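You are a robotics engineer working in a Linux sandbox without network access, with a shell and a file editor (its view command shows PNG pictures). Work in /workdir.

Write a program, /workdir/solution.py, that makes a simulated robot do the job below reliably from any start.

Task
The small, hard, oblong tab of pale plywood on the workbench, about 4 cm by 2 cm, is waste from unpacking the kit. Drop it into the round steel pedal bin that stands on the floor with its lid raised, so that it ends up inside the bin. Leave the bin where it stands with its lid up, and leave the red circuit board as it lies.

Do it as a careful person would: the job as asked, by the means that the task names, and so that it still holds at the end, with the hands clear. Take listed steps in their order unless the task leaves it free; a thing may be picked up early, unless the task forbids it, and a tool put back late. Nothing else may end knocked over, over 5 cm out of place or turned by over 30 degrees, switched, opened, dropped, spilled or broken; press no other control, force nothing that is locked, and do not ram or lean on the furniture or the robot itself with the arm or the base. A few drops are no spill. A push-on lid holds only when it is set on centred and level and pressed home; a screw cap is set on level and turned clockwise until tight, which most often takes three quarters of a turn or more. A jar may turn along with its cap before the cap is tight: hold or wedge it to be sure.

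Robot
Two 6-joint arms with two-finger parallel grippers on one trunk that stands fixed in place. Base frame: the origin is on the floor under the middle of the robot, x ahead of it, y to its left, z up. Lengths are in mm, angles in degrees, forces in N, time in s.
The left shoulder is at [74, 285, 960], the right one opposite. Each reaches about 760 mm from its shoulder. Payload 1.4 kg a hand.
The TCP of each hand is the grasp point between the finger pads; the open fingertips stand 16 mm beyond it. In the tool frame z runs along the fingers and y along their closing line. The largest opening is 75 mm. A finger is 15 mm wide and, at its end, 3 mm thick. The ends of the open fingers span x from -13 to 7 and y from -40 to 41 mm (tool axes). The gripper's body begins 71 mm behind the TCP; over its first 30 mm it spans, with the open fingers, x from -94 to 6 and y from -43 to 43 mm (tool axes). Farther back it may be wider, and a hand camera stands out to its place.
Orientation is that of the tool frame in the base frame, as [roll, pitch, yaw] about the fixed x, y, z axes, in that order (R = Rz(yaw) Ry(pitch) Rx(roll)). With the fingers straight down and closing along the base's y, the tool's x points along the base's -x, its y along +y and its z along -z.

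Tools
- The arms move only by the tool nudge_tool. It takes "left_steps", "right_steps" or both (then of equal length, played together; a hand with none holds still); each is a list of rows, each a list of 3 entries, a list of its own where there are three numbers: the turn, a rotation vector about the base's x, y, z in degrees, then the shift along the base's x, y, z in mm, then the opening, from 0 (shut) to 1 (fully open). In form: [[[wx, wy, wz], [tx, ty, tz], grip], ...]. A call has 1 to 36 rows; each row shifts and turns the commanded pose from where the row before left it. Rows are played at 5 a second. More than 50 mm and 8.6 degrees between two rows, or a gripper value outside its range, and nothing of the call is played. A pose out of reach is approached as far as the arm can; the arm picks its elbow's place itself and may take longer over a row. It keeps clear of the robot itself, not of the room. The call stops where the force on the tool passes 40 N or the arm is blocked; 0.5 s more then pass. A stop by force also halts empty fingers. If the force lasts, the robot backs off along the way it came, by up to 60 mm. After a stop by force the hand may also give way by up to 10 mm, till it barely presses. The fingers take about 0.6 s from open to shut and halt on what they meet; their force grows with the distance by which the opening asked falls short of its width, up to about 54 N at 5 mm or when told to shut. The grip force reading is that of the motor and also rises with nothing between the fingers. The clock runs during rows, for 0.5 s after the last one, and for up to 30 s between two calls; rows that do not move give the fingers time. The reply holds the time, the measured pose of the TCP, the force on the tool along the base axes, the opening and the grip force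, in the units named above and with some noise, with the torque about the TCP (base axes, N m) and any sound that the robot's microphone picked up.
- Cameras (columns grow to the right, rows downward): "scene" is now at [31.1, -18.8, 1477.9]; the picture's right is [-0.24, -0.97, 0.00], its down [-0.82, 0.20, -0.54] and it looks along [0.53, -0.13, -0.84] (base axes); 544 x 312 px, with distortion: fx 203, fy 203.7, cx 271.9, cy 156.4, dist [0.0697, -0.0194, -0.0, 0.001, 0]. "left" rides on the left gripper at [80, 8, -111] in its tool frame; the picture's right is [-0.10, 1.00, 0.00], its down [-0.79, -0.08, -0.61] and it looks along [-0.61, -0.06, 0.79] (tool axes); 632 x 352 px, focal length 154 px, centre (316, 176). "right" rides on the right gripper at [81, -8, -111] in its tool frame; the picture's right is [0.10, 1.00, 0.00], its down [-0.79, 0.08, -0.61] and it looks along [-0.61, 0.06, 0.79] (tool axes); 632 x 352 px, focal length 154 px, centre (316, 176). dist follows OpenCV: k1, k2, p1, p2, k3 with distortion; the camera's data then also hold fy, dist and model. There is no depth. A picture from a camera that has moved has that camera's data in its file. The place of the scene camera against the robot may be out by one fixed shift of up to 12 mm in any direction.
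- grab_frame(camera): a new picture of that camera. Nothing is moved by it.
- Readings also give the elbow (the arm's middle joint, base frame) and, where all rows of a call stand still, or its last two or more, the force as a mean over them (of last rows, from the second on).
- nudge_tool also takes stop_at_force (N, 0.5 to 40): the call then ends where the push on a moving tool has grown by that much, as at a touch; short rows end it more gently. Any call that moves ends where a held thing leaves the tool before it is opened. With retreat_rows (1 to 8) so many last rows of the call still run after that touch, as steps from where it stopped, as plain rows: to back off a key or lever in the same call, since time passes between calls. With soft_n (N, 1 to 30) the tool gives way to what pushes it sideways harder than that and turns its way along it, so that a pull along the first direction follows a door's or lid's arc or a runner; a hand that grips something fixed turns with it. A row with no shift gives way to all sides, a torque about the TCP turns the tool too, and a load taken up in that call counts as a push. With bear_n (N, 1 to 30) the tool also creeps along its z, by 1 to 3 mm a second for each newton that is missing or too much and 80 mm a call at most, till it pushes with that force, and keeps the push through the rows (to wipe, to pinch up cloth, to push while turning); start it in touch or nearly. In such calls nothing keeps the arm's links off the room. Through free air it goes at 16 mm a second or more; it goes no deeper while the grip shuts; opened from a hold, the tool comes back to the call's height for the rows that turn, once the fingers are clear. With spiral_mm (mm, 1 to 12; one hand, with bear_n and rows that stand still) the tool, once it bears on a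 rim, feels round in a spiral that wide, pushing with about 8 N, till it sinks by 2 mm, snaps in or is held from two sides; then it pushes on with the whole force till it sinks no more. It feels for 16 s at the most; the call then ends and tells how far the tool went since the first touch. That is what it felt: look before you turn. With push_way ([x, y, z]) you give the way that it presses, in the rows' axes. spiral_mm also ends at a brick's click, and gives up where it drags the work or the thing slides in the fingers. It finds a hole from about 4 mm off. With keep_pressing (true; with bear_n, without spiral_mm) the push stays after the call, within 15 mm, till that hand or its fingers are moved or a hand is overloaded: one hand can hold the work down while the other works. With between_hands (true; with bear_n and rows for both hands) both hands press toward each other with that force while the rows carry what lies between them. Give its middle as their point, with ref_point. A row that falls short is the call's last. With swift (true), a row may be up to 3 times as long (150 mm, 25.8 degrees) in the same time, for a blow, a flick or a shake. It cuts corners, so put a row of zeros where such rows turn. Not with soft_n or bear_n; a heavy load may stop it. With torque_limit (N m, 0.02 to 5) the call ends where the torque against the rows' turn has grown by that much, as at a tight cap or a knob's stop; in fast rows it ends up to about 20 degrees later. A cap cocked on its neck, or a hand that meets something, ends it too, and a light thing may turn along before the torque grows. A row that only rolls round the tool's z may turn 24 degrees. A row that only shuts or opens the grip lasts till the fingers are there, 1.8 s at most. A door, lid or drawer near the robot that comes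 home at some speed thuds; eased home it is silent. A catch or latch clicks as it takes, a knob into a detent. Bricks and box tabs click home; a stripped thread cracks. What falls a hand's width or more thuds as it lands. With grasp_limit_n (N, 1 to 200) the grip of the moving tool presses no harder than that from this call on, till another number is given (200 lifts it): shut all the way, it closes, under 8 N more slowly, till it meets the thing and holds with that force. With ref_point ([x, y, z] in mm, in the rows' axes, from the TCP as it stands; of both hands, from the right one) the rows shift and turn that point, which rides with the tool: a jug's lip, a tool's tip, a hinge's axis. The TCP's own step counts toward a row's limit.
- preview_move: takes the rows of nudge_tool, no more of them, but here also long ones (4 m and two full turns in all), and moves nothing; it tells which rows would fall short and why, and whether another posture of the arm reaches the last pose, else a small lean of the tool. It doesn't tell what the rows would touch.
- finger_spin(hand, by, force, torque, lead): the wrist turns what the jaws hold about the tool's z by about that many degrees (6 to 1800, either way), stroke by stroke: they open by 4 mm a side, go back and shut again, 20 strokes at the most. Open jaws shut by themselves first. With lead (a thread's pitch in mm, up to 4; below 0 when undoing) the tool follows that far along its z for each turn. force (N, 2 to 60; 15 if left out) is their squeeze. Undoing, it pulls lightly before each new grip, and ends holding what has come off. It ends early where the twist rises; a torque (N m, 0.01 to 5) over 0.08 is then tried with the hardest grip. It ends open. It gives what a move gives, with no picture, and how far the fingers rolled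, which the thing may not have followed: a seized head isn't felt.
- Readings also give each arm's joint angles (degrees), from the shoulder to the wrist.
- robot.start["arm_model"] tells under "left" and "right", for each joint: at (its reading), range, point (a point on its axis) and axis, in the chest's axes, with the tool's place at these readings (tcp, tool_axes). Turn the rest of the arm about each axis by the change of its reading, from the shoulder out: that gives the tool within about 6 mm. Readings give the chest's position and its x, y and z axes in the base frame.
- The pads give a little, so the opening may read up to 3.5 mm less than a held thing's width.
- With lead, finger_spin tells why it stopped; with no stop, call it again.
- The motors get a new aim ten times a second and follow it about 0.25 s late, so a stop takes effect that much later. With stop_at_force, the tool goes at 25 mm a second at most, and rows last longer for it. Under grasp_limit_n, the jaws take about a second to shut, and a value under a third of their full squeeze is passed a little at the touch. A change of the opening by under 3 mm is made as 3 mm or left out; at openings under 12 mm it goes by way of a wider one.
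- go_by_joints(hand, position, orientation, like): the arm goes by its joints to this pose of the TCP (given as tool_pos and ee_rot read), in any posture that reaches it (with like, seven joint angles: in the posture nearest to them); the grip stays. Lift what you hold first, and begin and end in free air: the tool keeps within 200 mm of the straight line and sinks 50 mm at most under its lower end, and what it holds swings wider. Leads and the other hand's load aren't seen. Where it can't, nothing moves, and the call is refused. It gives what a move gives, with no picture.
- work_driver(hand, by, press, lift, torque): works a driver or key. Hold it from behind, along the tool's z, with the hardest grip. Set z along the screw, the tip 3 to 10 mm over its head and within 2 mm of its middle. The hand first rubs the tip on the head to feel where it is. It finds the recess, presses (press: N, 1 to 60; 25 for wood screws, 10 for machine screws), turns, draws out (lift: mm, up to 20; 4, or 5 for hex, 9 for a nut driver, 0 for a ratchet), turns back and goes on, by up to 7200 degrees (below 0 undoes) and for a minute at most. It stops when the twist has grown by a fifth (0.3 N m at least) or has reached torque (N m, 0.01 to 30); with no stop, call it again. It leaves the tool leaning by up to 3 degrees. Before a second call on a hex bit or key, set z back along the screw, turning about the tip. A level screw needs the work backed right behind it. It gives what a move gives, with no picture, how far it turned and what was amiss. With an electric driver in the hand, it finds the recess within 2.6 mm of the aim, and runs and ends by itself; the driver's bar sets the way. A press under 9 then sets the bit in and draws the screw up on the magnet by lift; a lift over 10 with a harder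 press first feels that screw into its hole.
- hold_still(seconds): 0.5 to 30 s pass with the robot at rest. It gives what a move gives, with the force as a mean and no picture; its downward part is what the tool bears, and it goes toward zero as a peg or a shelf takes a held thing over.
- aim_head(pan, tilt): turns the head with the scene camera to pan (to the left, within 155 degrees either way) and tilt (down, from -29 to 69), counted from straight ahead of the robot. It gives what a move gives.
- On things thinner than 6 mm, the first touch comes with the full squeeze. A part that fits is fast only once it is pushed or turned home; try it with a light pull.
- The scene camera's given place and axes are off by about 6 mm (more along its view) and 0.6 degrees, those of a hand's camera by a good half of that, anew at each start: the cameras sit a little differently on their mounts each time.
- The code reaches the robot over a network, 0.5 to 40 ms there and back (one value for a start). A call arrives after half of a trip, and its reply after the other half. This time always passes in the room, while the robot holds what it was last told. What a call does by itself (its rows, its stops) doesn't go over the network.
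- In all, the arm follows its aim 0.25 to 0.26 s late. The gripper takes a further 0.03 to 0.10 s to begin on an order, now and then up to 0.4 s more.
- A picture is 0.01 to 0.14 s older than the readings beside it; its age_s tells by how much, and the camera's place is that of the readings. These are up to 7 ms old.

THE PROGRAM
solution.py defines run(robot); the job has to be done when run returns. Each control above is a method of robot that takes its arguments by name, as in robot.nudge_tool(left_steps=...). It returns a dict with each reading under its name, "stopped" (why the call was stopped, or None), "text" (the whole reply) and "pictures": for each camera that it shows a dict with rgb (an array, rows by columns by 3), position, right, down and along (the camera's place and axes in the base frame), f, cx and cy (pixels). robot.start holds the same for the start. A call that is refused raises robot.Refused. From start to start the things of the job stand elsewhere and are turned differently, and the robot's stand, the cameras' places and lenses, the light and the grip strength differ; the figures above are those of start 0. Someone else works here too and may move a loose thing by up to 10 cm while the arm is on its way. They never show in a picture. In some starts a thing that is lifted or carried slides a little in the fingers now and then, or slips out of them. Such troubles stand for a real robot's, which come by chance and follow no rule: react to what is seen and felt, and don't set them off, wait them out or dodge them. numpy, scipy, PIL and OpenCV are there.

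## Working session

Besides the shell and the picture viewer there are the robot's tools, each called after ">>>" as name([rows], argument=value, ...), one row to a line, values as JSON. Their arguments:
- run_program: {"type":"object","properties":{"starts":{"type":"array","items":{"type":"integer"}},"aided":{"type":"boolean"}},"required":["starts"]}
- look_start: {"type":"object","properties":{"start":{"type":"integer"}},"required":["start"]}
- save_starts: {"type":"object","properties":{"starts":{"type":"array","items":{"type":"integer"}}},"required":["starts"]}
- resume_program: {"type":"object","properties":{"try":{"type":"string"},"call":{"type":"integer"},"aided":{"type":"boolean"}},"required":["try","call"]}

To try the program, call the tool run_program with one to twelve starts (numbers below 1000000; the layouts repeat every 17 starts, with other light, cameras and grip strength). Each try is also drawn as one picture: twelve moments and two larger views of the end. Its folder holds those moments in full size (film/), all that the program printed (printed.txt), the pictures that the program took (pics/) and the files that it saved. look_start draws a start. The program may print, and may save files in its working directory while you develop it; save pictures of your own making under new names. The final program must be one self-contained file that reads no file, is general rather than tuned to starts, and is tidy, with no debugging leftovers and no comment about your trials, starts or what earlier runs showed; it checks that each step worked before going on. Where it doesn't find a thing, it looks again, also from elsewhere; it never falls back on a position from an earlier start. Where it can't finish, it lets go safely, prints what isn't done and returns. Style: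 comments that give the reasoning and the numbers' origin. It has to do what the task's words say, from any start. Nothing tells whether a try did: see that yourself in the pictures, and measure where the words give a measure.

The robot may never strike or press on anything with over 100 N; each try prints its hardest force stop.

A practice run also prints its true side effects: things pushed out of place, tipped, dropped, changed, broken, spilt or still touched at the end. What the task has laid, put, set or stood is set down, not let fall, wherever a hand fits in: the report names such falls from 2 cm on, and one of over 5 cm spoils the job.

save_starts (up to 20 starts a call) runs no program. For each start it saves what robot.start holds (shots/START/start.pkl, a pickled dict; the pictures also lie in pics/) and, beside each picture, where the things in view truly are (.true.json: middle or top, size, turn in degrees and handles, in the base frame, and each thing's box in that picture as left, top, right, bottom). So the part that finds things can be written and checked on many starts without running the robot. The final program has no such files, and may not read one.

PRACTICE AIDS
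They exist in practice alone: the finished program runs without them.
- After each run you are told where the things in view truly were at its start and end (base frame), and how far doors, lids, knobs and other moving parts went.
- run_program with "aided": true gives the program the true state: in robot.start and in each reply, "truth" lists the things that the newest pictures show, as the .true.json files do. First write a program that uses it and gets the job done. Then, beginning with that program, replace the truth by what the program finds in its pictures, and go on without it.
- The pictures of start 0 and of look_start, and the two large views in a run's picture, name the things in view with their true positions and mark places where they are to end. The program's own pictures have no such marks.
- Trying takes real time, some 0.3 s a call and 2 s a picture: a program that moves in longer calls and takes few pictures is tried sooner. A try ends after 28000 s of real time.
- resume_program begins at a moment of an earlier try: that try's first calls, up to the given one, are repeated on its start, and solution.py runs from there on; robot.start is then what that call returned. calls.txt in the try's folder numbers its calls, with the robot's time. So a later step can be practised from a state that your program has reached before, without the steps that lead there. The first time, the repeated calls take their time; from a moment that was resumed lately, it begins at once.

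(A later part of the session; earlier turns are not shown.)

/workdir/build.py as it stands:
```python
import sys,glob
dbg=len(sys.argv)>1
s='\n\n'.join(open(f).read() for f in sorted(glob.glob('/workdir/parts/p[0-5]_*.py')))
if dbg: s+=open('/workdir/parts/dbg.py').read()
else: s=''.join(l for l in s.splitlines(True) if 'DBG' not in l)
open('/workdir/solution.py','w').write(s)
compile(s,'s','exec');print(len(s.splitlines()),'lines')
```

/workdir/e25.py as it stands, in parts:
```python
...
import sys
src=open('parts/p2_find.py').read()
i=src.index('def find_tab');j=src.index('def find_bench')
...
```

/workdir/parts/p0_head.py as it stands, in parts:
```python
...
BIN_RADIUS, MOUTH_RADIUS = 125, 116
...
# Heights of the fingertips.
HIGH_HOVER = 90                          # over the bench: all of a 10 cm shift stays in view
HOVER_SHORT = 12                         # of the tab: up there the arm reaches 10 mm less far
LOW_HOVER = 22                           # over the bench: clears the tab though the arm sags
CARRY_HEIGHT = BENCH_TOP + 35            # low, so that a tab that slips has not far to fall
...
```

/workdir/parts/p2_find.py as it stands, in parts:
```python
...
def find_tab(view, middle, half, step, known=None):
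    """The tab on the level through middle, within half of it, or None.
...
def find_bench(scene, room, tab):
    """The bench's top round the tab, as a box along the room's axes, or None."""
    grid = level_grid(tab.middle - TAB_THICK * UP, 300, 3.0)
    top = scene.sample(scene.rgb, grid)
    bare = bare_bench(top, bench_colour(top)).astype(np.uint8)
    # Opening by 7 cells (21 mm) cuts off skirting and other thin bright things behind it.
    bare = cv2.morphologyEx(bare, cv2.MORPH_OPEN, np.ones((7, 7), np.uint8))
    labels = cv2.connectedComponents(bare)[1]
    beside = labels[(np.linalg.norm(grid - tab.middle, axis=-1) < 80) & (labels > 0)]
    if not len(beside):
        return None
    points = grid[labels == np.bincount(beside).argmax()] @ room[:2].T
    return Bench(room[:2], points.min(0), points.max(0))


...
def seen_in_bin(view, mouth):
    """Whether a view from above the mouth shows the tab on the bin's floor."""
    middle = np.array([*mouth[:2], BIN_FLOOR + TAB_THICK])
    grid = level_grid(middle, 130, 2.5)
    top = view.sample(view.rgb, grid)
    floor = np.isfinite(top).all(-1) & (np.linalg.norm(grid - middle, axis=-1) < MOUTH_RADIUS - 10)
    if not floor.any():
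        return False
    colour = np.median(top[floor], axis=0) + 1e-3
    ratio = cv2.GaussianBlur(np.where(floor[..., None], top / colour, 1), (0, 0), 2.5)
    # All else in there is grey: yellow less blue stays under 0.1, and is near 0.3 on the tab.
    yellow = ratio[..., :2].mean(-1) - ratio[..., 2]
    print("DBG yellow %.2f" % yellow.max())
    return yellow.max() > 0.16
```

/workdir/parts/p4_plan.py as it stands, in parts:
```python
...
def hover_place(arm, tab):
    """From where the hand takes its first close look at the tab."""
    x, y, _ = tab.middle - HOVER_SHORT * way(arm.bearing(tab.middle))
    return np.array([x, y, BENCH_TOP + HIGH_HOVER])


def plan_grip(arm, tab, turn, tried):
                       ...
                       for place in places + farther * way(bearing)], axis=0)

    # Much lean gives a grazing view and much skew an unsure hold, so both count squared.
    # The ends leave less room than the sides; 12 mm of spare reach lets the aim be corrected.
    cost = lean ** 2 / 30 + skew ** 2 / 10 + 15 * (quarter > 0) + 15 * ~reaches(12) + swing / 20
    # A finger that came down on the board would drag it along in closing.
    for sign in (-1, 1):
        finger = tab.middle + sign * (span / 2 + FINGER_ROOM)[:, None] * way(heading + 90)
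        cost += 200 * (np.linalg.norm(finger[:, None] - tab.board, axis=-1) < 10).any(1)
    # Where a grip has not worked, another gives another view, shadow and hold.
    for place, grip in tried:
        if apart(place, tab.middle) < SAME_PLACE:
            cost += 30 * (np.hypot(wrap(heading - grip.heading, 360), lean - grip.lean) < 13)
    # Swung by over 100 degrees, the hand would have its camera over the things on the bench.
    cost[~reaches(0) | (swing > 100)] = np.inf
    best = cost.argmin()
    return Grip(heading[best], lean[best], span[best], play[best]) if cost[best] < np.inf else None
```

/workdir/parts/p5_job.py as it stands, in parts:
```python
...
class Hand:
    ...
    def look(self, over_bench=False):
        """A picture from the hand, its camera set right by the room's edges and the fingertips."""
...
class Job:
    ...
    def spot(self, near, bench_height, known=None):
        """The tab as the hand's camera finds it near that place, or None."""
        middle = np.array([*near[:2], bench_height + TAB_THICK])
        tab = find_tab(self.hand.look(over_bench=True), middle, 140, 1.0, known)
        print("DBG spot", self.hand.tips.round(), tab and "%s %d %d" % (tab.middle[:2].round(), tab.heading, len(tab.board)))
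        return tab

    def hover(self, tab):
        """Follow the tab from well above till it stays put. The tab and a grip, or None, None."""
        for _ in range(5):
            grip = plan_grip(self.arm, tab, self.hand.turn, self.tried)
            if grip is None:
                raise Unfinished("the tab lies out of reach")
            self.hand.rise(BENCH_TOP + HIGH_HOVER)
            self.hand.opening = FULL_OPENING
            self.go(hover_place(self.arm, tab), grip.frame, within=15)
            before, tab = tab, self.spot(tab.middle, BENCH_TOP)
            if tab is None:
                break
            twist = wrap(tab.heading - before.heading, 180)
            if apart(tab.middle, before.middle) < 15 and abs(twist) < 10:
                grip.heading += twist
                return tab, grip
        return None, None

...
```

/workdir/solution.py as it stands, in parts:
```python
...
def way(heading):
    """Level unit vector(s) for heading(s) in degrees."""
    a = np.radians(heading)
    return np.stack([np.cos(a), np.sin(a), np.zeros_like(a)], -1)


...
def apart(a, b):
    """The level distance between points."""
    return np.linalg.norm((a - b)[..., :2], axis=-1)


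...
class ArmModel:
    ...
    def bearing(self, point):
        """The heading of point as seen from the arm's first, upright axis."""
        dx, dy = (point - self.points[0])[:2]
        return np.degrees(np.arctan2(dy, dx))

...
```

```bash
cd /workdir && python3 - <<'EOF'
def sub(f,a,b,n=1):
    s=open(f).read();assert s.count(a)==n,(f,a,s.count(a));open(f,'w').write(s.replace(a,b))
f='parts/p5_job.py'
s=open(f).read()
i=s.index('        tab = find_tab(self.hand.look(over_bench=True)');j=s.index('    def hover(')
open(f,'w').write(s[:i]+'        return find_tab(self.hand.look(over_bench=True), middle, 140, 1.0, known)\n\n'+s[j:])
sub(f,'''"""Follow the tab from well above till it stays put. The tab and a grip, or None, None."""''','''"""Bring the hand well above the tab, where it is now. The tab and a grip, or None, None."""''')
sub('parts/p0_head.py','''HIGH_HOVER = 90                          # over the bench: all of a 10 cm shift stays in view
HOVER_SHORT = 12                         # of the tab: up there the arm reaches 10 mm less far
''','''HIGH_HOVER = 90                          # over the bench: gives a view 10 cm round the tab
''')
sub('parts/p4_plan.py','''    x, y, _ = tab.middle - HOVER_SHORT * way(arm.bearing(tab.middle))
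''','''    # 12 mm short of it, since up there the arm reaches 10 mm less far than on the bench.
    x, y, _ = tab.middle - 12 * way(arm.bearing(tab.middle))
''')
sub('parts/p2_find.py','''np.linalg.norm(grid - tab.middle, axis=-1) < 80''','''apart(grid, tab.middle) < 80''')
sub('parts/p2_find.py','''np.linalg.norm(grid - middle, axis=-1) < MOUTH_RADIUS - 10''','''apart(grid, middle) < MOUTH_RADIUS - 10''')
sub('parts/p4_plan.py','''np.linalg.norm(finger[:, None] - tab.board, axis=-1) < 10''','''apart(finger[:, None], tab.board) < 10''')
EOF
python3 build.py; awk 'length>100{print FILENAME": "FNR": "length}' solution.py; grep -n -i -E "dbg|truth|trial|start [0-9]|open\(|pickle|earlier" solution.py; sed -n '/^def ranged_by_size/,/^def find_bench/p' solution.py; cp solution.py final_v2.py
```

```text
984 lines
def ranged_by_size(view, centre, spread, heading):
    """The tab's middle, its distance corrected by how broad it looks across the line of sight."""
    sight = centre - view.origin
    across = unit(np.cross(UP, sight))
    expected = np.linalg.norm(way([heading, heading + 90]) @ across * [TAB_LENGTH, TAB_WIDTH])
    farther = np.clip(expected / np.sqrt(12 * across[:2] @ spread @ across[:2]) - 1, -0.1, 0.1)
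    # The breadth is good to 3 % and the level to 1.5 mm, so the two count alike for a
    # camera 50 mm over the bench, and the breadth the more as the view grazes more.
    return centre + farther / (1 + (sight[2] / 50) ** 2) * sight * [1, 1, 0]


def find_tab(view, middle, half, step, known=None):
    """The tab on the level through middle, within half of it, or None.

    For a view from just over the bench, known is the tab as a look before it has shown it.
    """
    grid = level_grid(middle, half, step)
    top = view.sample(view.rgb, grid)
    colour = bench_colour(top)
    if colour is None:
        return None
    ratio = cv2.GaussianBlur(np.nan_to_num(top) / colour, (0, 0), 1.0)
    # Against the bench's colour the plywood measures 0.79 in red, 0.74 in green and
    # 0.61 in blue, whatever the cast. Red less blue is zero on the bench, in its shade
    # and on the tab's burnt sides, so its sum gives the top face's area despite blur.
    # Green less blue is zero on the red board, whose blurred rim would else merge with it.
    tan = np.minimum(ratio[..., 0] - ratio[..., 2], 2 * (ratio[..., 1] - ratio[..., 2]))
    # On the tab that is 0.23 of the red, in light or shade; grain and tint stay under 0.06.
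    likely = tan > np.maximum(0.06, 0.09 * ratio[..., 0])
    likely &= ratio[..., 1] > 0.72 * ratio[..., 0]
    board = (ratio[..., 0] > 0.3) & (ratio[..., 1] < 0.6 * ratio[..., 0])
    count, labels, stats, _ = cv2.connectedComponentsWithStats(likely.astype(np.uint8))
    best, best_misfit = None, 2.4  # the tab scores about 1; brass, solder and print over 2.6
    for label in range(1, count):
        if not 0.25 < stats[label, cv2.CC_STAT_AREA] * step ** 2 / TAB_AREA < 3:
            continue
        away = ndimage.distance_transform_edt(labels != label) * step
        core = (away == 0) & (tan >= np.percentile(tan[away == 0], 50))
        # The floor of 20 % shuts out the grain around the face.
        weight = np.clip((tan / np.median(tan[core]) - 0.2) / 0.6, 0, 1) * (away <= 4)
        centre = np.average(grid, axis=(0, 1), weights=weight)
        spread = np.cov(grid[..., :2].reshape(-1, 2).T, aweights=weight.ravel(), ddof=0)
        variances, directions = np.linalg.eigh(spread)
        width, length = np.sqrt(12 * variances)  # a rectangle's variance is side^2 / 12
        scale = np.sqrt(weight.sum() * step ** 2 / TAB_AREA)
        red, green, blue = np.median(ratio[core], axis=0)
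        # Bare bench must lie round it; the hand's shadow may dim both alike.
        ring = ratio[(away > 8) & (away < 20)]
        light = np.percentile(ring.mean(1), 70) + 1e-3
        # Each term is 1 at a miss that blur or light can still explain. Green against red
        # tells it from the white print on the red board, which blurs to pink (0.8).
        misfit = np.linalg.norm([np.log(scale) / 0.15,
                                 np.log(length / width * TAB_WIDTH / TAB_LENGTH) / 0.22,
                                 (blue / red - 0.77) / 0.055,
                                 max(abs(green / red - 0.95) - 0.03, 0) / 0.03,
                                 np.log(green / light / 0.78) / 0.2,
                                 min(np.log(light / 0.7), 0) / 0.25,
                                 (1 - bare_bench(ring, light).mean()) / 0.4])
        heading = np.degrees(np.arctan2(directions[1, 1], directions[0, 1]))
        # Between the fingers it may lie in twice as deep a shadow as the bench round it, and
        # a grazing view smears its shape: a far poorer likeness will do, and its heading stands.
        if known and apart(centre, known.middle) < SAME_PLACE:
            misfit, heading = misfit / 2.5, known.heading
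            centre = ranged_by_size(view, centre, spread, heading)
        if misfit < best_misfit:
            best, best_misfit = Tab(centre, heading, grid[board & (away < 45)]), misfit
    return best


def find_bench(scene, room, tab):
```

>>> run_program(starts=[510,511,512,513,514,515,516,517,518,519,520,521], aided=false)

```text
start 510: the program ran to its end; ended at 46 s after 30 calls; force stops 0; side effects: none; picture: runs/028_start510/film.png
truly, at the start (base frame, mm): plywood spacer middle [514.0, -68.0, 762.0], turned -85.0 degrees; pedal bin middle [435.0, -324.0, 172.0], turned -13.0 degrees; heater board middle [483.0, 113.0, 761.0], turned -171.0 degrees; brass wool tip cleaner middle [685.0, 355.0, 781.0], turned -90.0 degrees; solder wick reel middle [683.0, 244.0, 764.0], turned -80.0 degrees; iron rest middle [740.0, 435.0, 793.0], turned -90.0 degrees; flux jar lid middle [700.0, 130.0, 792.0], turned -90.0 degrees; flux jar middle [700.0, 130.0, 777.0], turned -90.0 degrees; solder reel middle [771.0, 509.0, 774.0], turned -168.0 degrees
truly, at the end (base frame, mm): plywood spacer middle [441.0, -329.0, 26.0], turned 174.0 degrees; pedal bin middle [435.0, -324.0, 172.0], turned -13.0 degrees; heater board middle [483.0, 113.0, 761.0], turned -171.0 degrees; brass wool tip cleaner middle [685.0, 355.0, 781.0], turned -90.0 degrees; solder wick reel middle [683.0, 244.0, 764.0], turned -80.0 degrees; iron rest middle [740.0, 435.0, 793.0], turned -90.0 degrees; flux jar lid middle [700.0, 130.0, 792.0], turned -90.0 degrees; flux jar middle [700.0, 130.0, 777.0], turned -90.0 degrees; solder reel middle [771.0, 509.0, 774.0], turned -168.0 degrees
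truly, parts that move: pedal bin lid turns from 0 (shut) to 94 (open) degrees: 94 at the start, 94 to 94 on the way, 94 at the end; hot plate dial turns from 0 (shut) to 240 (open) degrees: 0 at the start, 0 to 0 on the way, 0 at the end; hot plate switch slides from 0 (shut) to 12 (open) mm: 0 at the start, 0 to 0 on the way, 0 at the end; pedal turns from 0 (shut) to 6 (open) degrees: -0 at the start, -0 to -0 on the way, -0 at the end
Done: the tab lies in the bin.

start 511: the program ran to its end; ended at 48 s after 31 calls; force stops 0; side effects: none; picture: runs/028_start511/film.png
truly, at the start (base frame, mm): plywood spacer middle [571.0, -53.0, 762.0], turned 82.0 degrees; pedal bin middle [475.0, -389.0, 172.0], turned -140.0 degrees; heater board middle [511.0, 86.0, 761.0], turned -43.0 degrees; brass wool tip cleaner middle [735.0, 405.0, 781.0], turned -90.0 degrees; solder wick reel middle [733.0, 294.0, 764.0], turned -80.0 degrees; iron rest middle [790.0, 485.0, 793.0], turned -90.0 degrees; flux jar lid middle [750.0, 180.0, 792.0], turned -90.0 degrees; flux jar middle [750.0, 180.0, 777.0], turned -90.0 degrees
truly, at the end (base frame, mm): plywood spacer middle [479.0, -388.0, 26.0], turned -12.0 degrees; pedal bin middle [475.0, -389.0, 172.0], turned -140.0 degrees; heater board middle [511.0, 86.0, 761.0], turned -43.0 degrees; brass wool tip cleaner middle [735.0, 405.0, 781.0], turned -90.0 degrees; solder wick reel middle [733.0, 294.0, 764.0], turned -80.0 degrees; iron rest middle [790.0, 485.0, 793.0], turned -90.0 degrees; flux jar lid middle [750.0, 180.0, 792.0], turned -90.0 degrees; flux jar middle [750.0, 180.0, 777.0], turned -90.0 degrees
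truly, parts that move: pedal bin lid turns from 0 (shut) to 94 (open) degrees: 94 at the start, 94 to 94 on the way, 94 at the end; hot plate dial turns from 0 (shut) to 240 (open) degrees: 0 at the start, 0 to 0 on the way, 0 at the end; hot plate switch slides from 0 (shut) to 12 (open) mm: 0 at the start, 0 to 0 on the way, 0 at the end; pedal turns from 0 (shut) to 6 (open) degrees: -0 at the start, -0 to -0 on the way, -0 at the end
Done: the tab lies in the bin.

start 512: the program ran to its end; ended at 46 s after 32 calls; force stops 0; side effects: none; picture: runs/028_start512/film.png
truly, at the start (base frame, mm): plywood spacer middle [440.0, 39.0, 762.0], turned -11.0 degrees; pedal bin middle [470.0, -221.0, 172.0], turned -138.0 degrees; heater board middle [562.0, 209.0, 761.0], turned 126.0 degrees; brass wool tip cleaner middle [685.0, 405.0, 781.0], turned -90.0 degrees; solder wick reel middle [683.0, 294.0, 764.0], turned -80.0 degrees; iron rest middle [740.0, 485.0, 793.0], turned -90.0 degrees
truly, at the end (base frame, mm): plywood spacer middle [477.0, -226.0, 26.0], turned 42.0 degrees; pedal bin middle [470.0, -221.0, 172.0], turned -138.0 degrees; heater board middle [562.0, 209.0, 761.0], turned 126.0 degrees; brass wool tip cleaner middle [685.0, 405.0, 781.0], turned -90.0 degrees; solder wick reel middle [683.0, 294.0, 764.0], turned -80.0 degrees; iron rest middle [740.0, 485.0, 793.0], turned -90.0 degrees
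truly, parts that move: hot plate dial turns from 0 (shut) to 240 (open) degrees: 0 at the start, 0 to 0 on the way, 0 at the end; pedal bin lid turns from 0 (shut) to 94 (open) degrees: 94 at the start, 94 to 94 on the way, 94 at the end; hot plate switch slides from 0 (shut) to 12 (open) mm: 0 at the start, 0 to 0 on the way, 0 at the end; pedal turns from 0 (shut) to 6 (open) degrees: -0 at the start, -0 to -0 on the way, -0 at the end
Done: the tab lies in the bin.

start 513: the program ran to its end; ended at 43 s after 31 calls; force stops 0; side effects: none; picture: runs/028_start513/film.png
truly, at the start (base frame, mm): plywood spacer middle [508.0, -98.0, 762.0], turned 152.0 degrees; pedal bin middle [459.0, -371.0, 172.0], turned 97.0 degrees; heater board middle [584.0, 79.0, 761.0], turned 173.0 degrees
truly, at the end (base frame, mm): plywood spacer middle [470.0, -371.0, 26.0], turned 139.0 degrees; pedal bin middle [459.0, -371.0, 172.0], turned 97.0 degrees; heater board middle [584.0, 79.0, 761.0], turned 173.0 degrees
truly, parts that move: pedal bin lid turns from 0 (shut) to 94 (open) degrees: 94 at the start, 94 to 94 on the way, 94 at the end; hot plate dial turns from 0 (shut) to 240 (open) degrees: 0 at the start, 0 to 0 on the way, 0 at the end; hot plate switch slides from 0 (shut) to 12 (open) mm: 0 at the start, 0 to 0 on the way, 0 at the end; pedal turns from 0 (shut) to 6 (open) degrees: -0 at the start, -0 to -0 on the way, -0 at the end
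Done: the tab lies in the bin.

start 514: the program ran to its end; ended at 42 s after 32 calls; force stops 0; side effects: none; picture: runs/028_start514/film.png
truly, at the start (base frame, mm): plywood spacer middle [525.0, -55.0, 762.0], turned -117.0 degrees; pedal bin middle [355.0, -350.0, 172.0], turned -7.0 degrees; heater board middle [473.0, 107.0, 761.0], turned 31.0 degrees; brass wool tip cleaner middle [685.0, 405.0, 781.0], turned -90.0 degrees; solder wick reel middle [683.0, 294.0, 764.0], turned -80.0 degrees; iron rest middle [740.0, 485.0, 793.0], turned -90.0 degrees; flux jar lid middle [700.0, 180.0, 792.0], turned -90.0 degrees; flux jar middle [700.0, 180.0, 777.0], turned -90.0 degrees; hot plate switch middle [676.0, 110.0, 812.0], slid to 0.0 (shut 0.0, open 12.0)
truly, at the end (base frame, mm): plywood spacer middle [360.0, -344.0, 26.0], turned 171.0 degrees; pedal bin middle [355.0, -350.0, 172.0], turned -7.0 degrees; heater board middle [473.0, 107.0, 761.0], turned 31.0 degrees; brass wool tip cleaner middle [685.0, 405.0, 781.0], turned -90.0 degrees; solder wick reel middle [683.0, 294.0, 764.0], turned -80.0 degrees; iron rest middle [740.0, 485.0, 793.0], turned -90.0 degrees; flux jar lid middle [700.0, 180.0, 792.0], turned -90.0 degrees; flux jar middle [700.0, 180.0, 777.0], turned -90.0 degrees; hot plate switch middle [676.0, 110.0, 812.0], slid to 0.0 (shut 0.0, open 12.0)
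truly, parts that move: hot plate switch slides from 0 (shut) to 12 (open) mm: 0 at the start, 0 to 0 on the way, 0 at the end; pedal bin lid turns from 0 (shut) to 94 (open) degrees: 94 at the start, 94 to 94 on the way, 94 at the end; hot plate dial turns from 0 (shut) to 240 (open) degrees: 0 at the start, 0 to 0 on the way, 0 at the end; pedal turns from 0 (shut) to 6 (open) degrees: -0 at the start, -0 to -0 on the way, -0 at the end
Done: the tab lies in the bin.

start 515: the program ran to its end; ended at 52 s after 38 calls; force stops 0; side effects: none; picture: runs/028_start515/film.png
truly, at the start (base frame, mm): plywood spacer middle [483.0, -31.0, 762.0], turned 145.0 degrees; pedal bin middle [467.0, -325.0, 172.0], turned -58.0 degrees; heater board middle [511.0, 247.0, 761.0], turned -39.0 degrees; brass wool tip cleaner middle [735.0, 405.0, 781.0], turned -90.0 degrees; solder wick reel middle [733.0, 294.0, 764.0], turned -80.0 degrees; iron rest middle [790.0, 485.0, 793.0], turned -90.0 degrees; flux jar lid middle [750.0, 180.0, 792.0], turned -90.0 degrees
truly, at the end (base frame, mm): plywood spacer middle [473.0, -323.0, 26.0], turned 176.0 degrees; pedal bin middle [467.0, -325.0, 172.0], turned -58.0 degrees; heater board middle [511.0, 247.0, 761.0], turned -39.0 degrees; brass wool tip cleaner middle [735.0, 405.0, 781.0], turned -90.0 degrees; solder wick reel middle [733.0, 294.0, 764.0], turned -80.0 degrees; iron rest middle [790.0, 485.0, 793.0], turned -90.0 degrees; flux jar lid middle [750.0, 180.0, 792.0], turned -90.0 degrees
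truly, parts that move: pedal bin lid turns from 0 (shut) to 94 (open) degrees: 94 at the start, 94 to 94 on the way, 94 at the end; hot plate dial turns from 0 (shut) to 240 (open) degrees: 0 at the start, 0 to 0 on the way, 0 at the end; hot plate switch slides from 0 (shut) to 12 (open) mm: 0 at the start, 0 to 0 on the way, 0 at the end; pedal turns from 0 (shut) to 6 (open) degrees: -0 at the start, -0 to -0 on the way, -0 at the end
Done: the tab lies in the bin.

start 516: the program ran to its end; ended at 57 s after 40 calls; force stops 0; side effects: none; picture: runs/028_start516/film.png
truly, at the start (base frame, mm): plywood spacer middle [511.0, -70.0, 762.0], turned -154.0 degrees; pedal bin middle [443.0, -385.0, 172.0], turned -78.0 degrees; heater board middle [619.0, 222.0, 761.0], turned 44.0 degrees
truly, at the end (base frame, mm): plywood spacer middle [457.0, -386.0, 26.0], turned 167.0 degrees; pedal bin middle [443.0, -385.0, 172.0], turned -78.0 degrees; heater board middle [619.0, 222.0, 761.0], turned 44.0 degrees
truly, parts that move: pedal bin lid turns from 0 (shut) to 94 (open) degrees: 94 at the start, 94 to 94 on the way, 94 at the end; hot plate dial turns from 0 (shut) to 240 (open) degrees: 0 at the start, 0 to 0 on the way, 0 at the end; hot plate switch slides from 0 (shut) to 12 (open) mm: 0 at the start, 0 to 0 on the way, 0 at the end; pedal turns from 0 (shut) to 6 (open) degrees: -0 at the start, -0 to -0 on the way, -0 at the end
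Done: the tab lies in the bin.

start 517: the program ran to its end; ended at 55 s after 40 calls; force stops 0; side effects: none; picture: runs/028_start517/film.png
truly, at the start (base frame, mm): plywood spacer middle [497.0, 10.0, 762.0], turned 71.0 degrees; pedal bin middle [515.0, -256.0, 172.0], turned 122.0 degrees; heater board middle [636.0, 167.0, 761.0], turned 35.0 degrees; brass wool tip cleaner middle [785.0, 455.0, 781.0], turned -90.0 degrees
truly, at the end (base frame, mm): plywood spacer middle [517.0, -254.0, 26.0], turned -40.0 degrees; pedal bin middle [515.0, -256.0, 172.0], turned 122.0 degrees; heater board middle [636.0, 167.0, 761.0], turned 35.0 degrees; brass wool tip cleaner middle [785.0, 455.0, 781.0], turned -90.0 degrees
truly, parts that move: pedal bin lid turns from 0 (shut) to 94 (open) degrees: 94 at the start, 94 to 94 on the way, 94 at the end; hot plate dial turns from 0 (shut) to 240 (open) degrees: 0 at the start, 0 to 0 on the way, 0 at the end; hot plate switch slides from 0 (shut) to 12 (open) mm: 0 at the start, 0 to 0 on the way, 0 at the end; pedal turns from 0 (shut) to 6 (open) degrees: -0 at the start, -0 to -0 on the way, -0 at the end
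Done: the tab lies in the bin.

start 518: the program ran to its end; ended at 42 s after 30 calls; force stops 0; side effects: none; picture: runs/028_start518/film.png
truly, at the start (base frame, mm): plywood spacer middle [507.0, 8.0, 762.0], turned -9.0 degrees; pedal bin middle [438.0, -293.0, 172.0], turned -104.0 degrees; heater board middle [567.0, 368.0, 761.0], turned 163.0 degrees; solder wick reel middle [683.0, 344.0, 764.0], turned -80.0 degrees; brass wool tip cleaner middle [685.0, 455.0, 781.0], turned -90.0 degrees
truly, at the end (base frame, mm): plywood spacer middle [446.0, -293.0, 26.0], turned 0.0 degrees; pedal bin middle [438.0, -293.0, 172.0], turned -104.0 degrees; heater board middle [567.0, 368.0, 761.0], turned 163.0 degrees; solder wick reel middle [683.0, 344.0, 764.0], turned -80.0 degrees; brass wool tip cleaner middle [685.0, 455.0, 781.0], turned -90.0 degrees
truly, parts that move: pedal bin lid turns from 0 (shut) to 94 (open) degrees: 94 at the start, 94 to 94 on the way, 94 at the end; hot plate dial turns from 0 (shut) to 240 (open) degrees: 0 at the start, 0 to 0 on the way, 0 at the end; hot plate switch slides from 0 (shut) to 12 (open) mm: 0 at the start, 0 to 0 on the way, 0 at the end; pedal turns from 0 (shut) to 6 (open) degrees: -0 at the start, -0 to -0 on the way, -0 at the end
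Done: the tab lies in the bin.

start 519: the program ran to its end; ended at 41 s after 30 calls; force stops 0; side effects: none; picture: runs/028_start519/film.png
truly, at the start (base frame, mm): plywood spacer middle [522.0, -15.0, 762.0], turned 107.0 degrees; pedal bin middle [442.0, -216.0, 172.0], turned -139.0 degrees; heater board middle [606.0, 152.0, 761.0], turned -114.0 degrees
truly, at the end (base frame, mm): plywood spacer middle [451.0, -219.0, 26.0], turned 56.0 degrees; pedal bin middle [442.0, -216.0, 172.0], turned -139.0 degrees; heater board middle [606.0, 152.0, 761.0], turned -114.0 degrees
truly, parts that move: pedal bin lid turns from 0 (shut) to 94 (open) degrees: 94 at the start, 94 to 94 on the way, 94 at the end; hot plate dial turns from 0 (shut) to 240 (open) degrees: 0 at the start, 0 to 0 on the way, 0 at the end; hot plate switch slides from 0 (shut) to 12 (open) mm: 0 at the start, 0 to 0 on the way, 0 at the end; pedal turns from 0 (shut) to 6 (open) degrees: -0 at the start, -0 to -0 on the way, -0 at the end
Done: the tab lies in the bin.

start 520: the program ran to its end; ended at 47 s after 30 calls; force stops 0; side effects: none; picture: runs/028_start520/film.png
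truly, at the start (base frame, mm): plywood spacer middle [399.0, -27.0, 762.0], turned 110.0 degrees; pedal bin middle [428.0, -360.0, 172.0], turned -83.0 degrees; heater board middle [434.0, 239.0, 761.0], turned -151.0 degrees; brass wool tip cleaner middle [685.0, 405.0, 781.0], turned -90.0 degrees; solder wick reel middle [683.0, 294.0, 764.0], turned -80.0 degrees; iron rest middle [740.0, 485.0, 793.0], turned -90.0 degrees; flux jar lid middle [700.0, 180.0, 792.0], turned -90.0 degrees; flux jar middle [700.0, 180.0, 777.0], turned -90.0 degrees; hot plate switch middle [676.0, 110.0, 812.0], slid to 0.0 (shut 0.0, open 12.0)
truly, at the end (base frame, mm): plywood spacer middle [433.0, -356.0, 26.0], turned -8.0 degrees; pedal bin middle [428.0, -360.0, 172.0], turned -83.0 degrees; heater board middle [434.0, 239.0, 761.0], turned -151.0 degrees; brass wool tip cleaner middle [685.0, 405.0, 781.0], turned -90.0 degrees; solder wick reel middle [683.0, 294.0, 764.0], turned -80.0 degrees; iron rest middle [740.0, 485.0, 793.0], turned -90.0 degrees; flux jar lid middle [700.0, 180.0, 792.0], turned -90.0 degrees; flux jar middle [700.0, 180.0, 777.0], turned -90.0 degrees; hot plate switch middle [676.0, 110.0, 812.0], slid to 0.0 (shut 0.0, open 12.0)
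truly, parts that move: hot plate switch slides from 0 (shut) to 12 (open) mm: 0 at the start, 0 to 0 on the way, 0 at the end; pedal bin lid turns from 0 (shut) to 94 (open) degrees: 94 at the start, 94 to 94 on the way, 94 at the end; hot plate dial turns from 0 (shut) to 240 (open) degrees: 0 at the start, 0 to 0 on the way, 0 at the end; pedal turns from 0 (shut) to 6 (open) degrees: -0 at the start, -0 to -0 on the way, -0 at the end
Done: the tab lies in the bin.

start 521: the program ran to its end; ended at 51 s after 38 calls; force stops 0; side effects: none; picture: runs/028_start521/film.png
truly, at the start (base frame, mm): plywood spacer middle [508.0, -30.0, 762.0], turned -54.0 degrees; pedal bin middle [386.0, -285.0, 172.0], turned -113.0 degrees; heater board middle [504.0, 268.0, 761.0], turned -61.0 degrees; brass wool tip cleaner middle [685.0, 355.0, 781.0], turned -90.0 degrees; solder wick reel middle [683.0, 244.0, 764.0], turned -80.0 degrees
truly, at the end (base frame, mm): plywood spacer middle [393.0, -281.0, 26.0], turned -86.0 degrees; pedal bin middle [386.0, -285.0, 172.0], turned -113.0 degrees; heater board middle [504.0, 268.0, 761.0], turned -61.0 degrees; brass wool tip cleaner middle [685.0, 355.0, 781.0], turned -90.0 degrees; solder wick reel middle [683.0, 244.0, 764.0], turned -80.0 degrees
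truly, parts that move: pedal bin lid turns from 0 (shut) to 94 (open) degrees: 94 at the start, 94 to 94 on the way, 94 at the end; hot plate dial turns from 0 (shut) to 240 (open) degrees: 0 at the start, 0 to 0 on the way, 0 at the end; hot plate switch slides from 0 (shut) to 12 (open) mm: 0 at the start, 0 to 0 on the way, 0 at the end; pedal turns from 0 (shut) to 6 (open) degrees: -0 at the start, -0 to -0 on the way, -0 at the end
Done: the tab lies in the bin.
```

>>> run_program(starts=[522,523,524,525,526,527,528,529,530,539,541,543], aided=false)

```text
start 522: the program ran to its end; ended at 56 s after 41 calls; force stops 0; side effects: none; picture: runs/029_start522/film.png
truly, at the start (base frame, mm): plywood spacer middle [556.0, -45.0, 762.0], turned -41.0 degrees; pedal bin middle [397.0, -164.0, 172.0], turned -174.0 degrees; heater board middle [578.0, 123.0, 761.0], turned -113.0 degrees
truly, at the end (base frame, mm): plywood spacer middle [355.0, -158.0, 26.0], turned -67.0 degrees; pedal bin middle [397.0, -164.0, 172.0], turned -174.0 degrees; heater board middle [578.0, 123.0, 761.0], turned -113.0 degrees
truly, parts that move: pedal bin lid turns from 0 (shut) to 94 (open) degrees: 94 at the start, 94 to 94 on the way, 94 at the end; hot plate dial turns from 0 (shut) to 240 (open) degrees: 0 at the start, 0 to 0 on the way, 0 at the end; hot plate switch slides from 0 (shut) to 12 (open) mm: 0 at the start, 0 to 0 on the way, 0 at the end; pedal turns from 0 (shut) to 6 (open) degrees: -0 at the start, -0 to -0 on the way, -0 at the end
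Done: the tab lies in the bin.

start 523: the program ran to its end; ended at 48 s after 32 calls; force stops 0; side effects: none; picture: runs/029_start523/film.png
truly, at the start (base frame, mm): plywood spacer middle [459.0, -71.0, 762.0], turned 167.0 degrees; pedal bin middle [530.0, -380.0, 172.0], turned -175.0 degrees; heater board middle [611.0, 47.0, 761.0], turned 6.0 degrees; brass wool tip cleaner middle [735.0, 355.0, 781.0], turned -90.0 degrees; solder wick reel middle [733.0, 244.0, 764.0], turned -80.0 degrees; iron rest middle [790.0, 435.0, 793.0], turned -90.0 degrees
truly, at the end (base frame, mm): plywood spacer middle [535.0, -382.0, 26.0], turned 170.0 degrees; pedal bin middle [530.0, -380.0, 172.0], turned -175.0 degrees; heater board middle [611.0, 47.0, 761.0], turned 6.0 degrees; brass wool tip cleaner middle [735.0, 355.0, 781.0], turned -90.0 degrees; solder wick reel middle [733.0, 244.0, 764.0], turned -80.0 degrees; iron rest middle [790.0, 435.0, 793.0], turned -90.0 degrees
truly, parts that move: pedal bin lid turns from 0 (shut) to 94 (open) degrees: 94 at the start, 94 to 94 on the way, 94 at the end; hot plate dial turns from 0 (shut) to 240 (open) degrees: 0 at the start, 0 to 0 on the way, 0 at the end; hot plate switch slides from 0 (shut) to 12 (open) mm: 0 at the start, 0 to 0 on the way, 0 at the end; pedal turns from 0 (shut) to 6 (open) degrees: -0 at the start, -0 to -0 on the way, -0 at the end
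Done: the tab lies in the bin.

start 524: the program ran to its end; ended at 47 s after 30 calls; force stops 0; side effects: none; picture: runs/029_start524/film.png
truly, at the start (base frame, mm): plywood spacer middle [495.0, -45.0, 762.0], turned -87.0 degrees; pedal bin middle [451.0, -387.0, 172.0], turned 25.0 degrees; heater board middle [553.0, 241.0, 761.0], turned -165.0 degrees; brass wool tip cleaner middle [685.0, 405.0, 781.0], turned -90.0 degrees; solder wick reel middle [683.0, 294.0, 764.0], turned -80.0 degrees; iron rest middle [740.0, 485.0, 793.0], turned -90.0 degrees; flux jar lid middle [700.0, 180.0, 792.0], turned -90.0 degrees; flux jar middle [700.0, 180.0, 777.0], turned -90.0 degrees
truly, at the end (base frame, mm): plywood spacer middle [455.0, -388.0, 26.0], turned 165.0 degrees; pedal bin middle [451.0, -387.0, 172.0], turned 25.0 degrees; heater board middle [553.0, 241.0, 761.0], turned -165.0 degrees; brass wool tip cleaner middle [685.0, 405.0, 781.0], turned -90.0 degrees; solder wick reel middle [683.0, 294.0, 764.0], turned -80.0 degrees; iron rest middle [740.0, 485.0, 793.0], turned -90.0 degrees; flux jar lid middle [700.0, 180.0, 792.0], turned -90.0 degrees; flux jar middle [700.0, 180.0, 777.0], turned -90.0 degrees
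truly, parts that move: pedal bin lid turns from 0 (shut) to 94 (open) degrees: 94 at the start, 94 to 94 on the way, 94 at the end; hot plate switch slides from 0 (shut) to 12 (open) mm: 0 at the start, 0 to 0 on the way, 0 at the end; hot plate dial turns from 0 (shut) to 240 (open) degrees: 0 at the start, 0 to 0 on the way, 0 at the end; pedal turns from 0 (shut) to 6 (open) degrees: -0 at the start, -0 to -0 on the way, -0 at the end
Done: the tab lies in the bin.

start 525: the program ran to its end; ended at 48 s after 35 calls; force stops 0; side effects: none; picture: runs/029_start525/film.png
truly, at the start (base frame, mm): plywood spacer middle [407.0, -72.0, 762.0], turned 148.0 degrees; pedal bin middle [475.0, -296.0, 172.0], turned -17.0 degrees; heater board middle [455.0, 144.0, 761.0], turned 9.0 degrees; brass wool tip cleaner middle [685.0, 355.0, 781.0], turned -90.0 degrees; solder wick reel middle [683.0, 244.0, 764.0], turned -80.0 degrees; iron rest middle [740.0, 435.0, 793.0], turned -90.0 degrees; flux jar lid middle [700.0, 130.0, 792.0], turned -90.0 degrees; flux jar middle [700.0, 130.0, 777.0], turned -90.0 degrees; solder reel middle [771.0, 509.0, 774.0], turned -168.0 degrees
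truly, at the end (base frame, mm): plywood spacer middle [480.0, -297.0, 26.0], turned 180.0 degrees; pedal bin middle [475.0, -296.0, 172.0], turned -17.0 degrees; heater board middle [455.0, 144.0, 761.0], turned 9.0 degrees; brass wool tip cleaner middle [685.0, 355.0, 781.0], turned -90.0 degrees; solder wick reel middle [683.0, 244.0, 764.0], turned -80.0 degrees; iron rest middle [740.0, 435.0, 793.0], turned -90.0 degrees; flux jar lid middle [700.0, 130.0, 792.0], turned -90.0 degrees; flux jar middle [700.0, 130.0, 777.0], turned -90.0 degrees; solder reel middle [771.0, 509.0, 774.0], turned -168.0 degrees
truly, parts that move: hot plate dial turns from 0 (shut) to 240 (open) degrees: 0 at the start, 0 to 0 on the way, 0 at the end; pedal bin lid turns from 0 (shut) to 94 (open) degrees: 94 at the start, 94 to 94 on the way, 94 at the end; hot plate switch slides from 0 (shut) to 12 (open) mm: 0 at the start, 0 to 0 on the way, 0 at the end; pedal turns from 0 (shut) to 6 (open) degrees: -0 at the start, -0 to -0 on the way, -0 at the end
Done: the tab lies in the bin.

start 526: the program ran to its end; ended at 52 s after 38 calls; force stops 0; side effects: none; picture: runs/029_start526/film.png
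truly, at the start (base frame, mm): plywood spacer middle [571.0, -101.0, 762.0], turned 95.0 degrees; pedal bin middle [469.0, -407.0, 172.0], turned -141.0 degrees; heater board middle [531.0, 35.0, 761.0], turned 153.0 degrees; brass wool tip cleaner middle [735.0, 355.0, 781.0], turned -90.0 degrees; solder wick reel middle [733.0, 244.0, 764.0], turned -80.0 degrees; iron rest middle [790.0, 435.0, 793.0], turned -90.0 degrees
truly, at the end (base frame, mm): plywood spacer middle [476.0, -412.0, 26.0], turned 75.0 degrees; pedal bin middle [469.0, -407.0, 172.0], turned -141.0 degrees; heater board middle [531.0, 35.0, 761.0], turned 153.0 degrees; brass wool tip cleaner middle [735.0, 355.0, 781.0], turned -90.0 degrees; solder wick reel middle [733.0, 244.0, 764.0], turned -80.0 degrees; iron rest middle [790.0, 435.0, 793.0], turned -90.0 degrees
truly, parts that move: pedal bin lid turns from 0 (shut) to 94 (open) degrees: 94 at the start, 94 to 94 on the way, 94 at the end; hot plate dial turns from 0 (shut) to 240 (open) degrees: 0 at the start, 0 to 0 on the way, 0 at the end; hot plate switch slides from 0 (shut) to 12 (open) mm: 0 at the start, 0 to 0 on the way, 0 at the end; pedal turns from 0 (shut) to 6 (open) degrees: -0 at the start, -0 to -0 on the way, -0 at the end
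Done: the tab lies in the bin.

start 527: the program ran to its end; ended at 58 s after 40 calls; force stops 0; side effects: none; picture: runs/029_start527/film.png
truly, at the start (base frame, mm): plywood spacer middle [514.0, -68.0, 762.0], turned -85.0 degrees; pedal bin middle [435.0, -324.0, 172.0], turned -13.0 degrees; heater board middle [483.0, 113.0, 761.0], turned -171.0 degrees
truly, at the end (base frame, mm): plywood spacer middle [440.0, -320.0, 26.0], turned 177.0 degrees; pedal bin middle [435.0, -324.0, 172.0], turned -13.0 degrees; heater board middle [483.0, 113.0, 761.0], turned -171.0 degrees; brass wool tip cleaner middle [685.0, 355.0, 781.0], turned -90.0 degrees; solder wick reel middle [683.0, 244.0, 764.0], turned -80.0 degrees
truly, parts that move: pedal bin lid turns from 0 (shut) to 94 (open) degrees: 94 at the start, 94 to 94 on the way, 94 at the end; hot plate dial turns from 0 (shut) to 240 (open) degrees: 0 at the start, 0 to 0 on the way, 0 at the end; hot plate switch slides from 0 (shut) to 12 (open) mm: 0 at the start, 0 to 0 on the way, 0 at the end; pedal turns from 0 (shut) to 6 (open) degrees: -0 at the start, -0 to -0 on the way, -0 at the end
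Done: the tab lies in the bin.

start 528: the program ran to its end; ended at 66 s after 48 calls; force stops 0; side effects: none; picture: runs/029_start528/film.png
truly, at the start (base frame, mm): plywood spacer middle [571.0, -53.0, 762.0], turned 82.0 degrees; pedal bin middle [475.0, -389.0, 172.0], turned -140.0 degrees; heater board middle [511.0, 86.0, 761.0], turned -43.0 degrees; brass wool tip cleaner middle [735.0, 405.0, 781.0], turned -90.0 degrees; solder wick reel middle [733.0, 294.0, 764.0], turned -80.0 degrees; iron rest middle [790.0, 485.0, 793.0], turned -90.0 degrees; flux jar lid middle [750.0, 180.0, 792.0], turned -90.0 degrees; flux jar middle [750.0, 180.0, 777.0], turned -90.0 degrees
truly, at the end (base frame, mm): plywood spacer middle [488.0, -386.0, 26.0], turned 79.0 degrees; pedal bin middle [475.0, -389.0, 172.0], turned -140.0 degrees; heater board middle [511.0, 86.0, 761.0], turned -43.0 degrees; brass wool tip cleaner middle [735.0, 405.0, 781.0], turned -90.0 degrees; solder wick reel middle [733.0, 294.0, 764.0], turned -80.0 degrees; iron rest middle [790.0, 485.0, 793.0], turned -90.0 degrees; flux jar lid middle [750.0, 180.0, 792.0], turned -90.0 degrees; flux jar middle [750.0, 180.0, 777.0], turned -90.0 degrees
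truly, parts that move: pedal bin lid turns from 0 (shut) to 94 (open) degrees: 94 at the start, 94 to 94 on the way, 94 at the end; hot plate dial turns from 0 (shut) to 240 (open) degrees: 0 at the start, 0 to 0 on the way, 0 at the end; hot plate switch slides from 0 (shut) to 12 (open) mm: 0 at the start, 0 to 0 on the way, 0 at the end; pedal turns from 0 (shut) to 6 (open) degrees: -0 at the start, -0 to -0 on the way, -0 at the end
Done: the tab lies in the bin.

start 529: the program ran to its end; ended at 42 s after 30 calls; force stops 0; side effects: none; picture: runs/029_start529/film.png
truly, at the start (base frame, mm): plywood spacer middle [440.0, 39.0, 762.0], turned -11.0 degrees; pedal bin middle [470.0, -221.0, 172.0], turned -138.0 degrees; heater board middle [562.0, 209.0, 761.0], turned 126.0 degrees; brass wool tip cleaner middle [685.0, 405.0, 781.0], turned -90.0 degrees; solder wick reel middle [683.0, 294.0, 764.0], turned -80.0 degrees; iron rest middle [740.0, 485.0, 793.0], turned -90.0 degrees; hot plate dial middle [692.0, 28.0, 812.0], turned to 0.0 degrees (shut 0.0, open 240.0)
truly, at the end (base frame, mm): plywood spacer middle [479.0, -217.0, 26.0], turned -5.0 degrees; pedal bin middle [470.0, -221.0, 172.0], turned -138.0 degrees; heater board middle [562.0, 209.0, 761.0], turned 126.0 degrees; brass wool tip cleaner middle [685.0, 405.0, 781.0], turned -90.0 degrees; solder wick reel middle [683.0, 294.0, 764.0], turned -80.0 degrees; iron rest middle [740.0, 485.0, 793.0], turned -90.0 degrees
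truly, parts that move: hot plate dial turns from 0 (shut) to 240 (open) degrees: 0 at the start, 0 to 0 on the way, 0 at the end; pedal bin lid turns from 0 (shut) to 94 (open) degrees: 94 at the start, 94 to 94 on the way, 94 at the end; hot plate switch slides from 0 (shut) to 12 (open) mm: 0 at the start, 0 to 0 on the way, 0 at the end; pedal turns from 0 (shut) to 6 (open) degrees: -0 at the start, -0 to -0 on the way, -0 at the end
Done: the tab lies in the bin.

start 530: the program ran to its end; ended at 42 s after 30 calls; force stops 0; side effects: none; picture: runs/029_start530/film.png
truly, at the start (base frame, mm): plywood spacer middle [508.0, -98.0, 762.0], turned 152.0 degrees; pedal bin middle [459.0, -371.0, 172.0], turned 97.0 degrees; heater board middle [584.0, 79.0, 761.0], turned 173.0 degrees; brass wool tip cleaner middle [735.0, 355.0, 781.0], turned -90.0 degrees; solder wick reel middle [733.0, 244.0, 764.0], turned -80.0 degrees; iron rest middle [790.0, 435.0, 793.0], turned -90.0 degrees
truly, at the end (base frame, mm): plywood spacer middle [464.0, -369.0, 26.0], turned 140.0 degrees; pedal bin middle [459.0, -371.0, 172.0], turned 97.0 degrees; heater board middle [584.0, 79.0, 761.0], turned 173.0 degrees; brass wool tip cleaner middle [735.0, 355.0, 781.0], turned -90.0 degrees; solder wick reel middle [733.0, 244.0, 764.0], turned -80.0 degrees; iron rest middle [790.0, 435.0, 793.0], turned -90.0 degrees
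truly, parts that move: pedal bin lid turns from 0 (shut) to 94 (open) degrees: 94 at the start, 94 to 94 on the way, 94 at the end; hot plate dial turns from 0 (shut) to 240 (open) degrees: 0 at the start, 0 to 0 on the way, 0 at the end; hot plate switch slides from 0 (shut) to 12 (open) mm: 0 at the start, 0 to 0 on the way, 0 at the end; pedal turns from 0 (shut) to 6 (open) degrees: -0 at the start, -0 to -0 on the way, -0 at the end
Done: the tab lies in the bin.

start 539: the program ran to its end; ended at 45 s after 32 calls; force stops 0; side effects: none; picture: runs/029_start539/film.png
truly, at the start (base frame, mm): plywood spacer middle [556.0, -45.0, 762.0], turned -41.0 degrees; pedal bin middle [397.0, -164.0, 172.0], turned -174.0 degrees; heater board middle [578.0, 123.0, 761.0], turned -113.0 degrees
truly, at the end (base frame, mm): plywood spacer middle [359.0, -163.0, 26.0], turned -53.0 degrees; pedal bin middle [397.0, -164.0, 172.0], turned -174.0 degrees; heater board middle [578.0, 123.0, 761.0], turned -113.0 degrees
truly, parts that move: pedal bin lid turns from 0 (shut) to 94 (open) degrees: 94 at the start, 94 to 94 on the way, 94 at the end; hot plate dial turns from 0 (shut) to 240 (open) degrees: 0 at the start, 0 to 0 on the way, 0 at the end; hot plate switch slides from 0 (shut) to 12 (open) mm: 0 at the start, 0 to 0 on the way, 0 at the end; pedal turns from 0 (shut) to 6 (open) degrees: -0 at the start, -0 to -0 on the way, -0 at the end
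Done: the tab lies in the bin.

start 541: the program ran to its end; ended at 55 s after 36 calls; force stops 0; side effects: none; picture: runs/029_start541/film.png
truly, at the start (base frame, mm): plywood spacer middle [495.0, -45.0, 762.0], turned -87.0 degrees; pedal bin middle [451.0, -387.0, 172.0], turned 25.0 degrees; heater board middle [553.0, 241.0, 761.0], turned -165.0 degrees; brass wool tip cleaner middle [685.0, 405.0, 781.0], turned -90.0 degrees; solder wick reel middle [683.0, 294.0, 764.0], turned -80.0 degrees; iron rest middle [740.0, 485.0, 793.0], turned -90.0 degrees; flux jar lid middle [700.0, 180.0, 792.0], turned -90.0 degrees; flux jar middle [700.0, 180.0, 777.0], turned -90.0 degrees
truly, at the end (base frame, mm): plywood spacer middle [464.0, -388.0, 26.0], turned -102.0 degrees; pedal bin middle [451.0, -387.0, 172.0], turned 25.0 degrees; heater board middle [553.0, 241.0, 761.0], turned -165.0 degrees; brass wool tip cleaner middle [685.0, 405.0, 781.0], turned -90.0 degrees; solder wick reel middle [683.0, 294.0, 764.0], turned -80.0 degrees; iron rest middle [740.0, 485.0, 793.0], turned -90.0 degrees; flux jar lid middle [700.0, 180.0, 792.0], turned -90.0 degrees; flux jar middle [700.0, 180.0, 777.0], turned -90.0 degrees
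truly, parts that move: pedal bin lid turns from 0 (shut) to 94 (open) degrees: 94 at the start, 94 to 94 on the way, 94 at the end; hot plate switch slides from 0 (shut) to 12 (open) mm: 0 at the start, 0 to 0 on the way, 0 at the end; hot plate dial turns from 0 (shut) to 240 (open) degrees: 0 at the start, 0 to 0 on the way, 0 at the end; pedal turns from 0 (shut) to 6 (open) degrees: -0 at the start, -0 to -0 on the way, -0 at the end
Done: the tab lies in the bin.

start 543: the program ran to its end; ended at 46 s after 34 calls; force stops 0; side effects: none; picture: runs/029_start543/film.png
truly, at the start (base frame, mm): plywood spacer middle [571.0, -101.0, 762.0], turned 95.0 degrees; pedal bin middle [469.0, -407.0, 172.0], turned -141.0 degrees; heater board middle [531.0, 35.0, 761.0], turned 153.0 degrees; brass wool tip cleaner middle [735.0, 355.0, 781.0], turned -90.0 degrees; solder wick reel middle [733.0, 244.0, 764.0], turned -80.0 degrees; iron rest middle [790.0, 435.0, 793.0], turned -90.0 degrees
truly, at the end (base frame, mm): plywood spacer middle [480.0, -406.0, 26.0], turned 76.0 degrees; pedal bin middle [469.0, -407.0, 172.0], turned -141.0 degrees; heater board middle [531.0, 35.0, 761.0], turned 153.0 degrees; brass wool tip cleaner middle [735.0, 355.0, 781.0], turned -90.0 degrees; solder wick reel middle [733.0, 244.0, 764.0], turned -80.0 degrees; iron rest middle [790.0, 435.0, 793.0], turned -90.0 degrees
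truly, parts that move: pedal bin lid turns from 0 (shut) to 94 (open) degrees: 94 at the start, 94 to 94 on the way, 94 at the end; hot plate dial turns from 0 (shut) to 240 (open) degrees: 0 at the start, 0 to 0 on the way, 0 at the end; hot plate switch slides from 0 (shut) to 12 (open) mm: 0 at the start, 0 to 0 on the way, 0 at the end; pedal turns from 0 (shut) to 6 (open) degrees: -0 at the start, -0 to -0 on the way, -0 at the end
Done: the tab lies in the bin.
```

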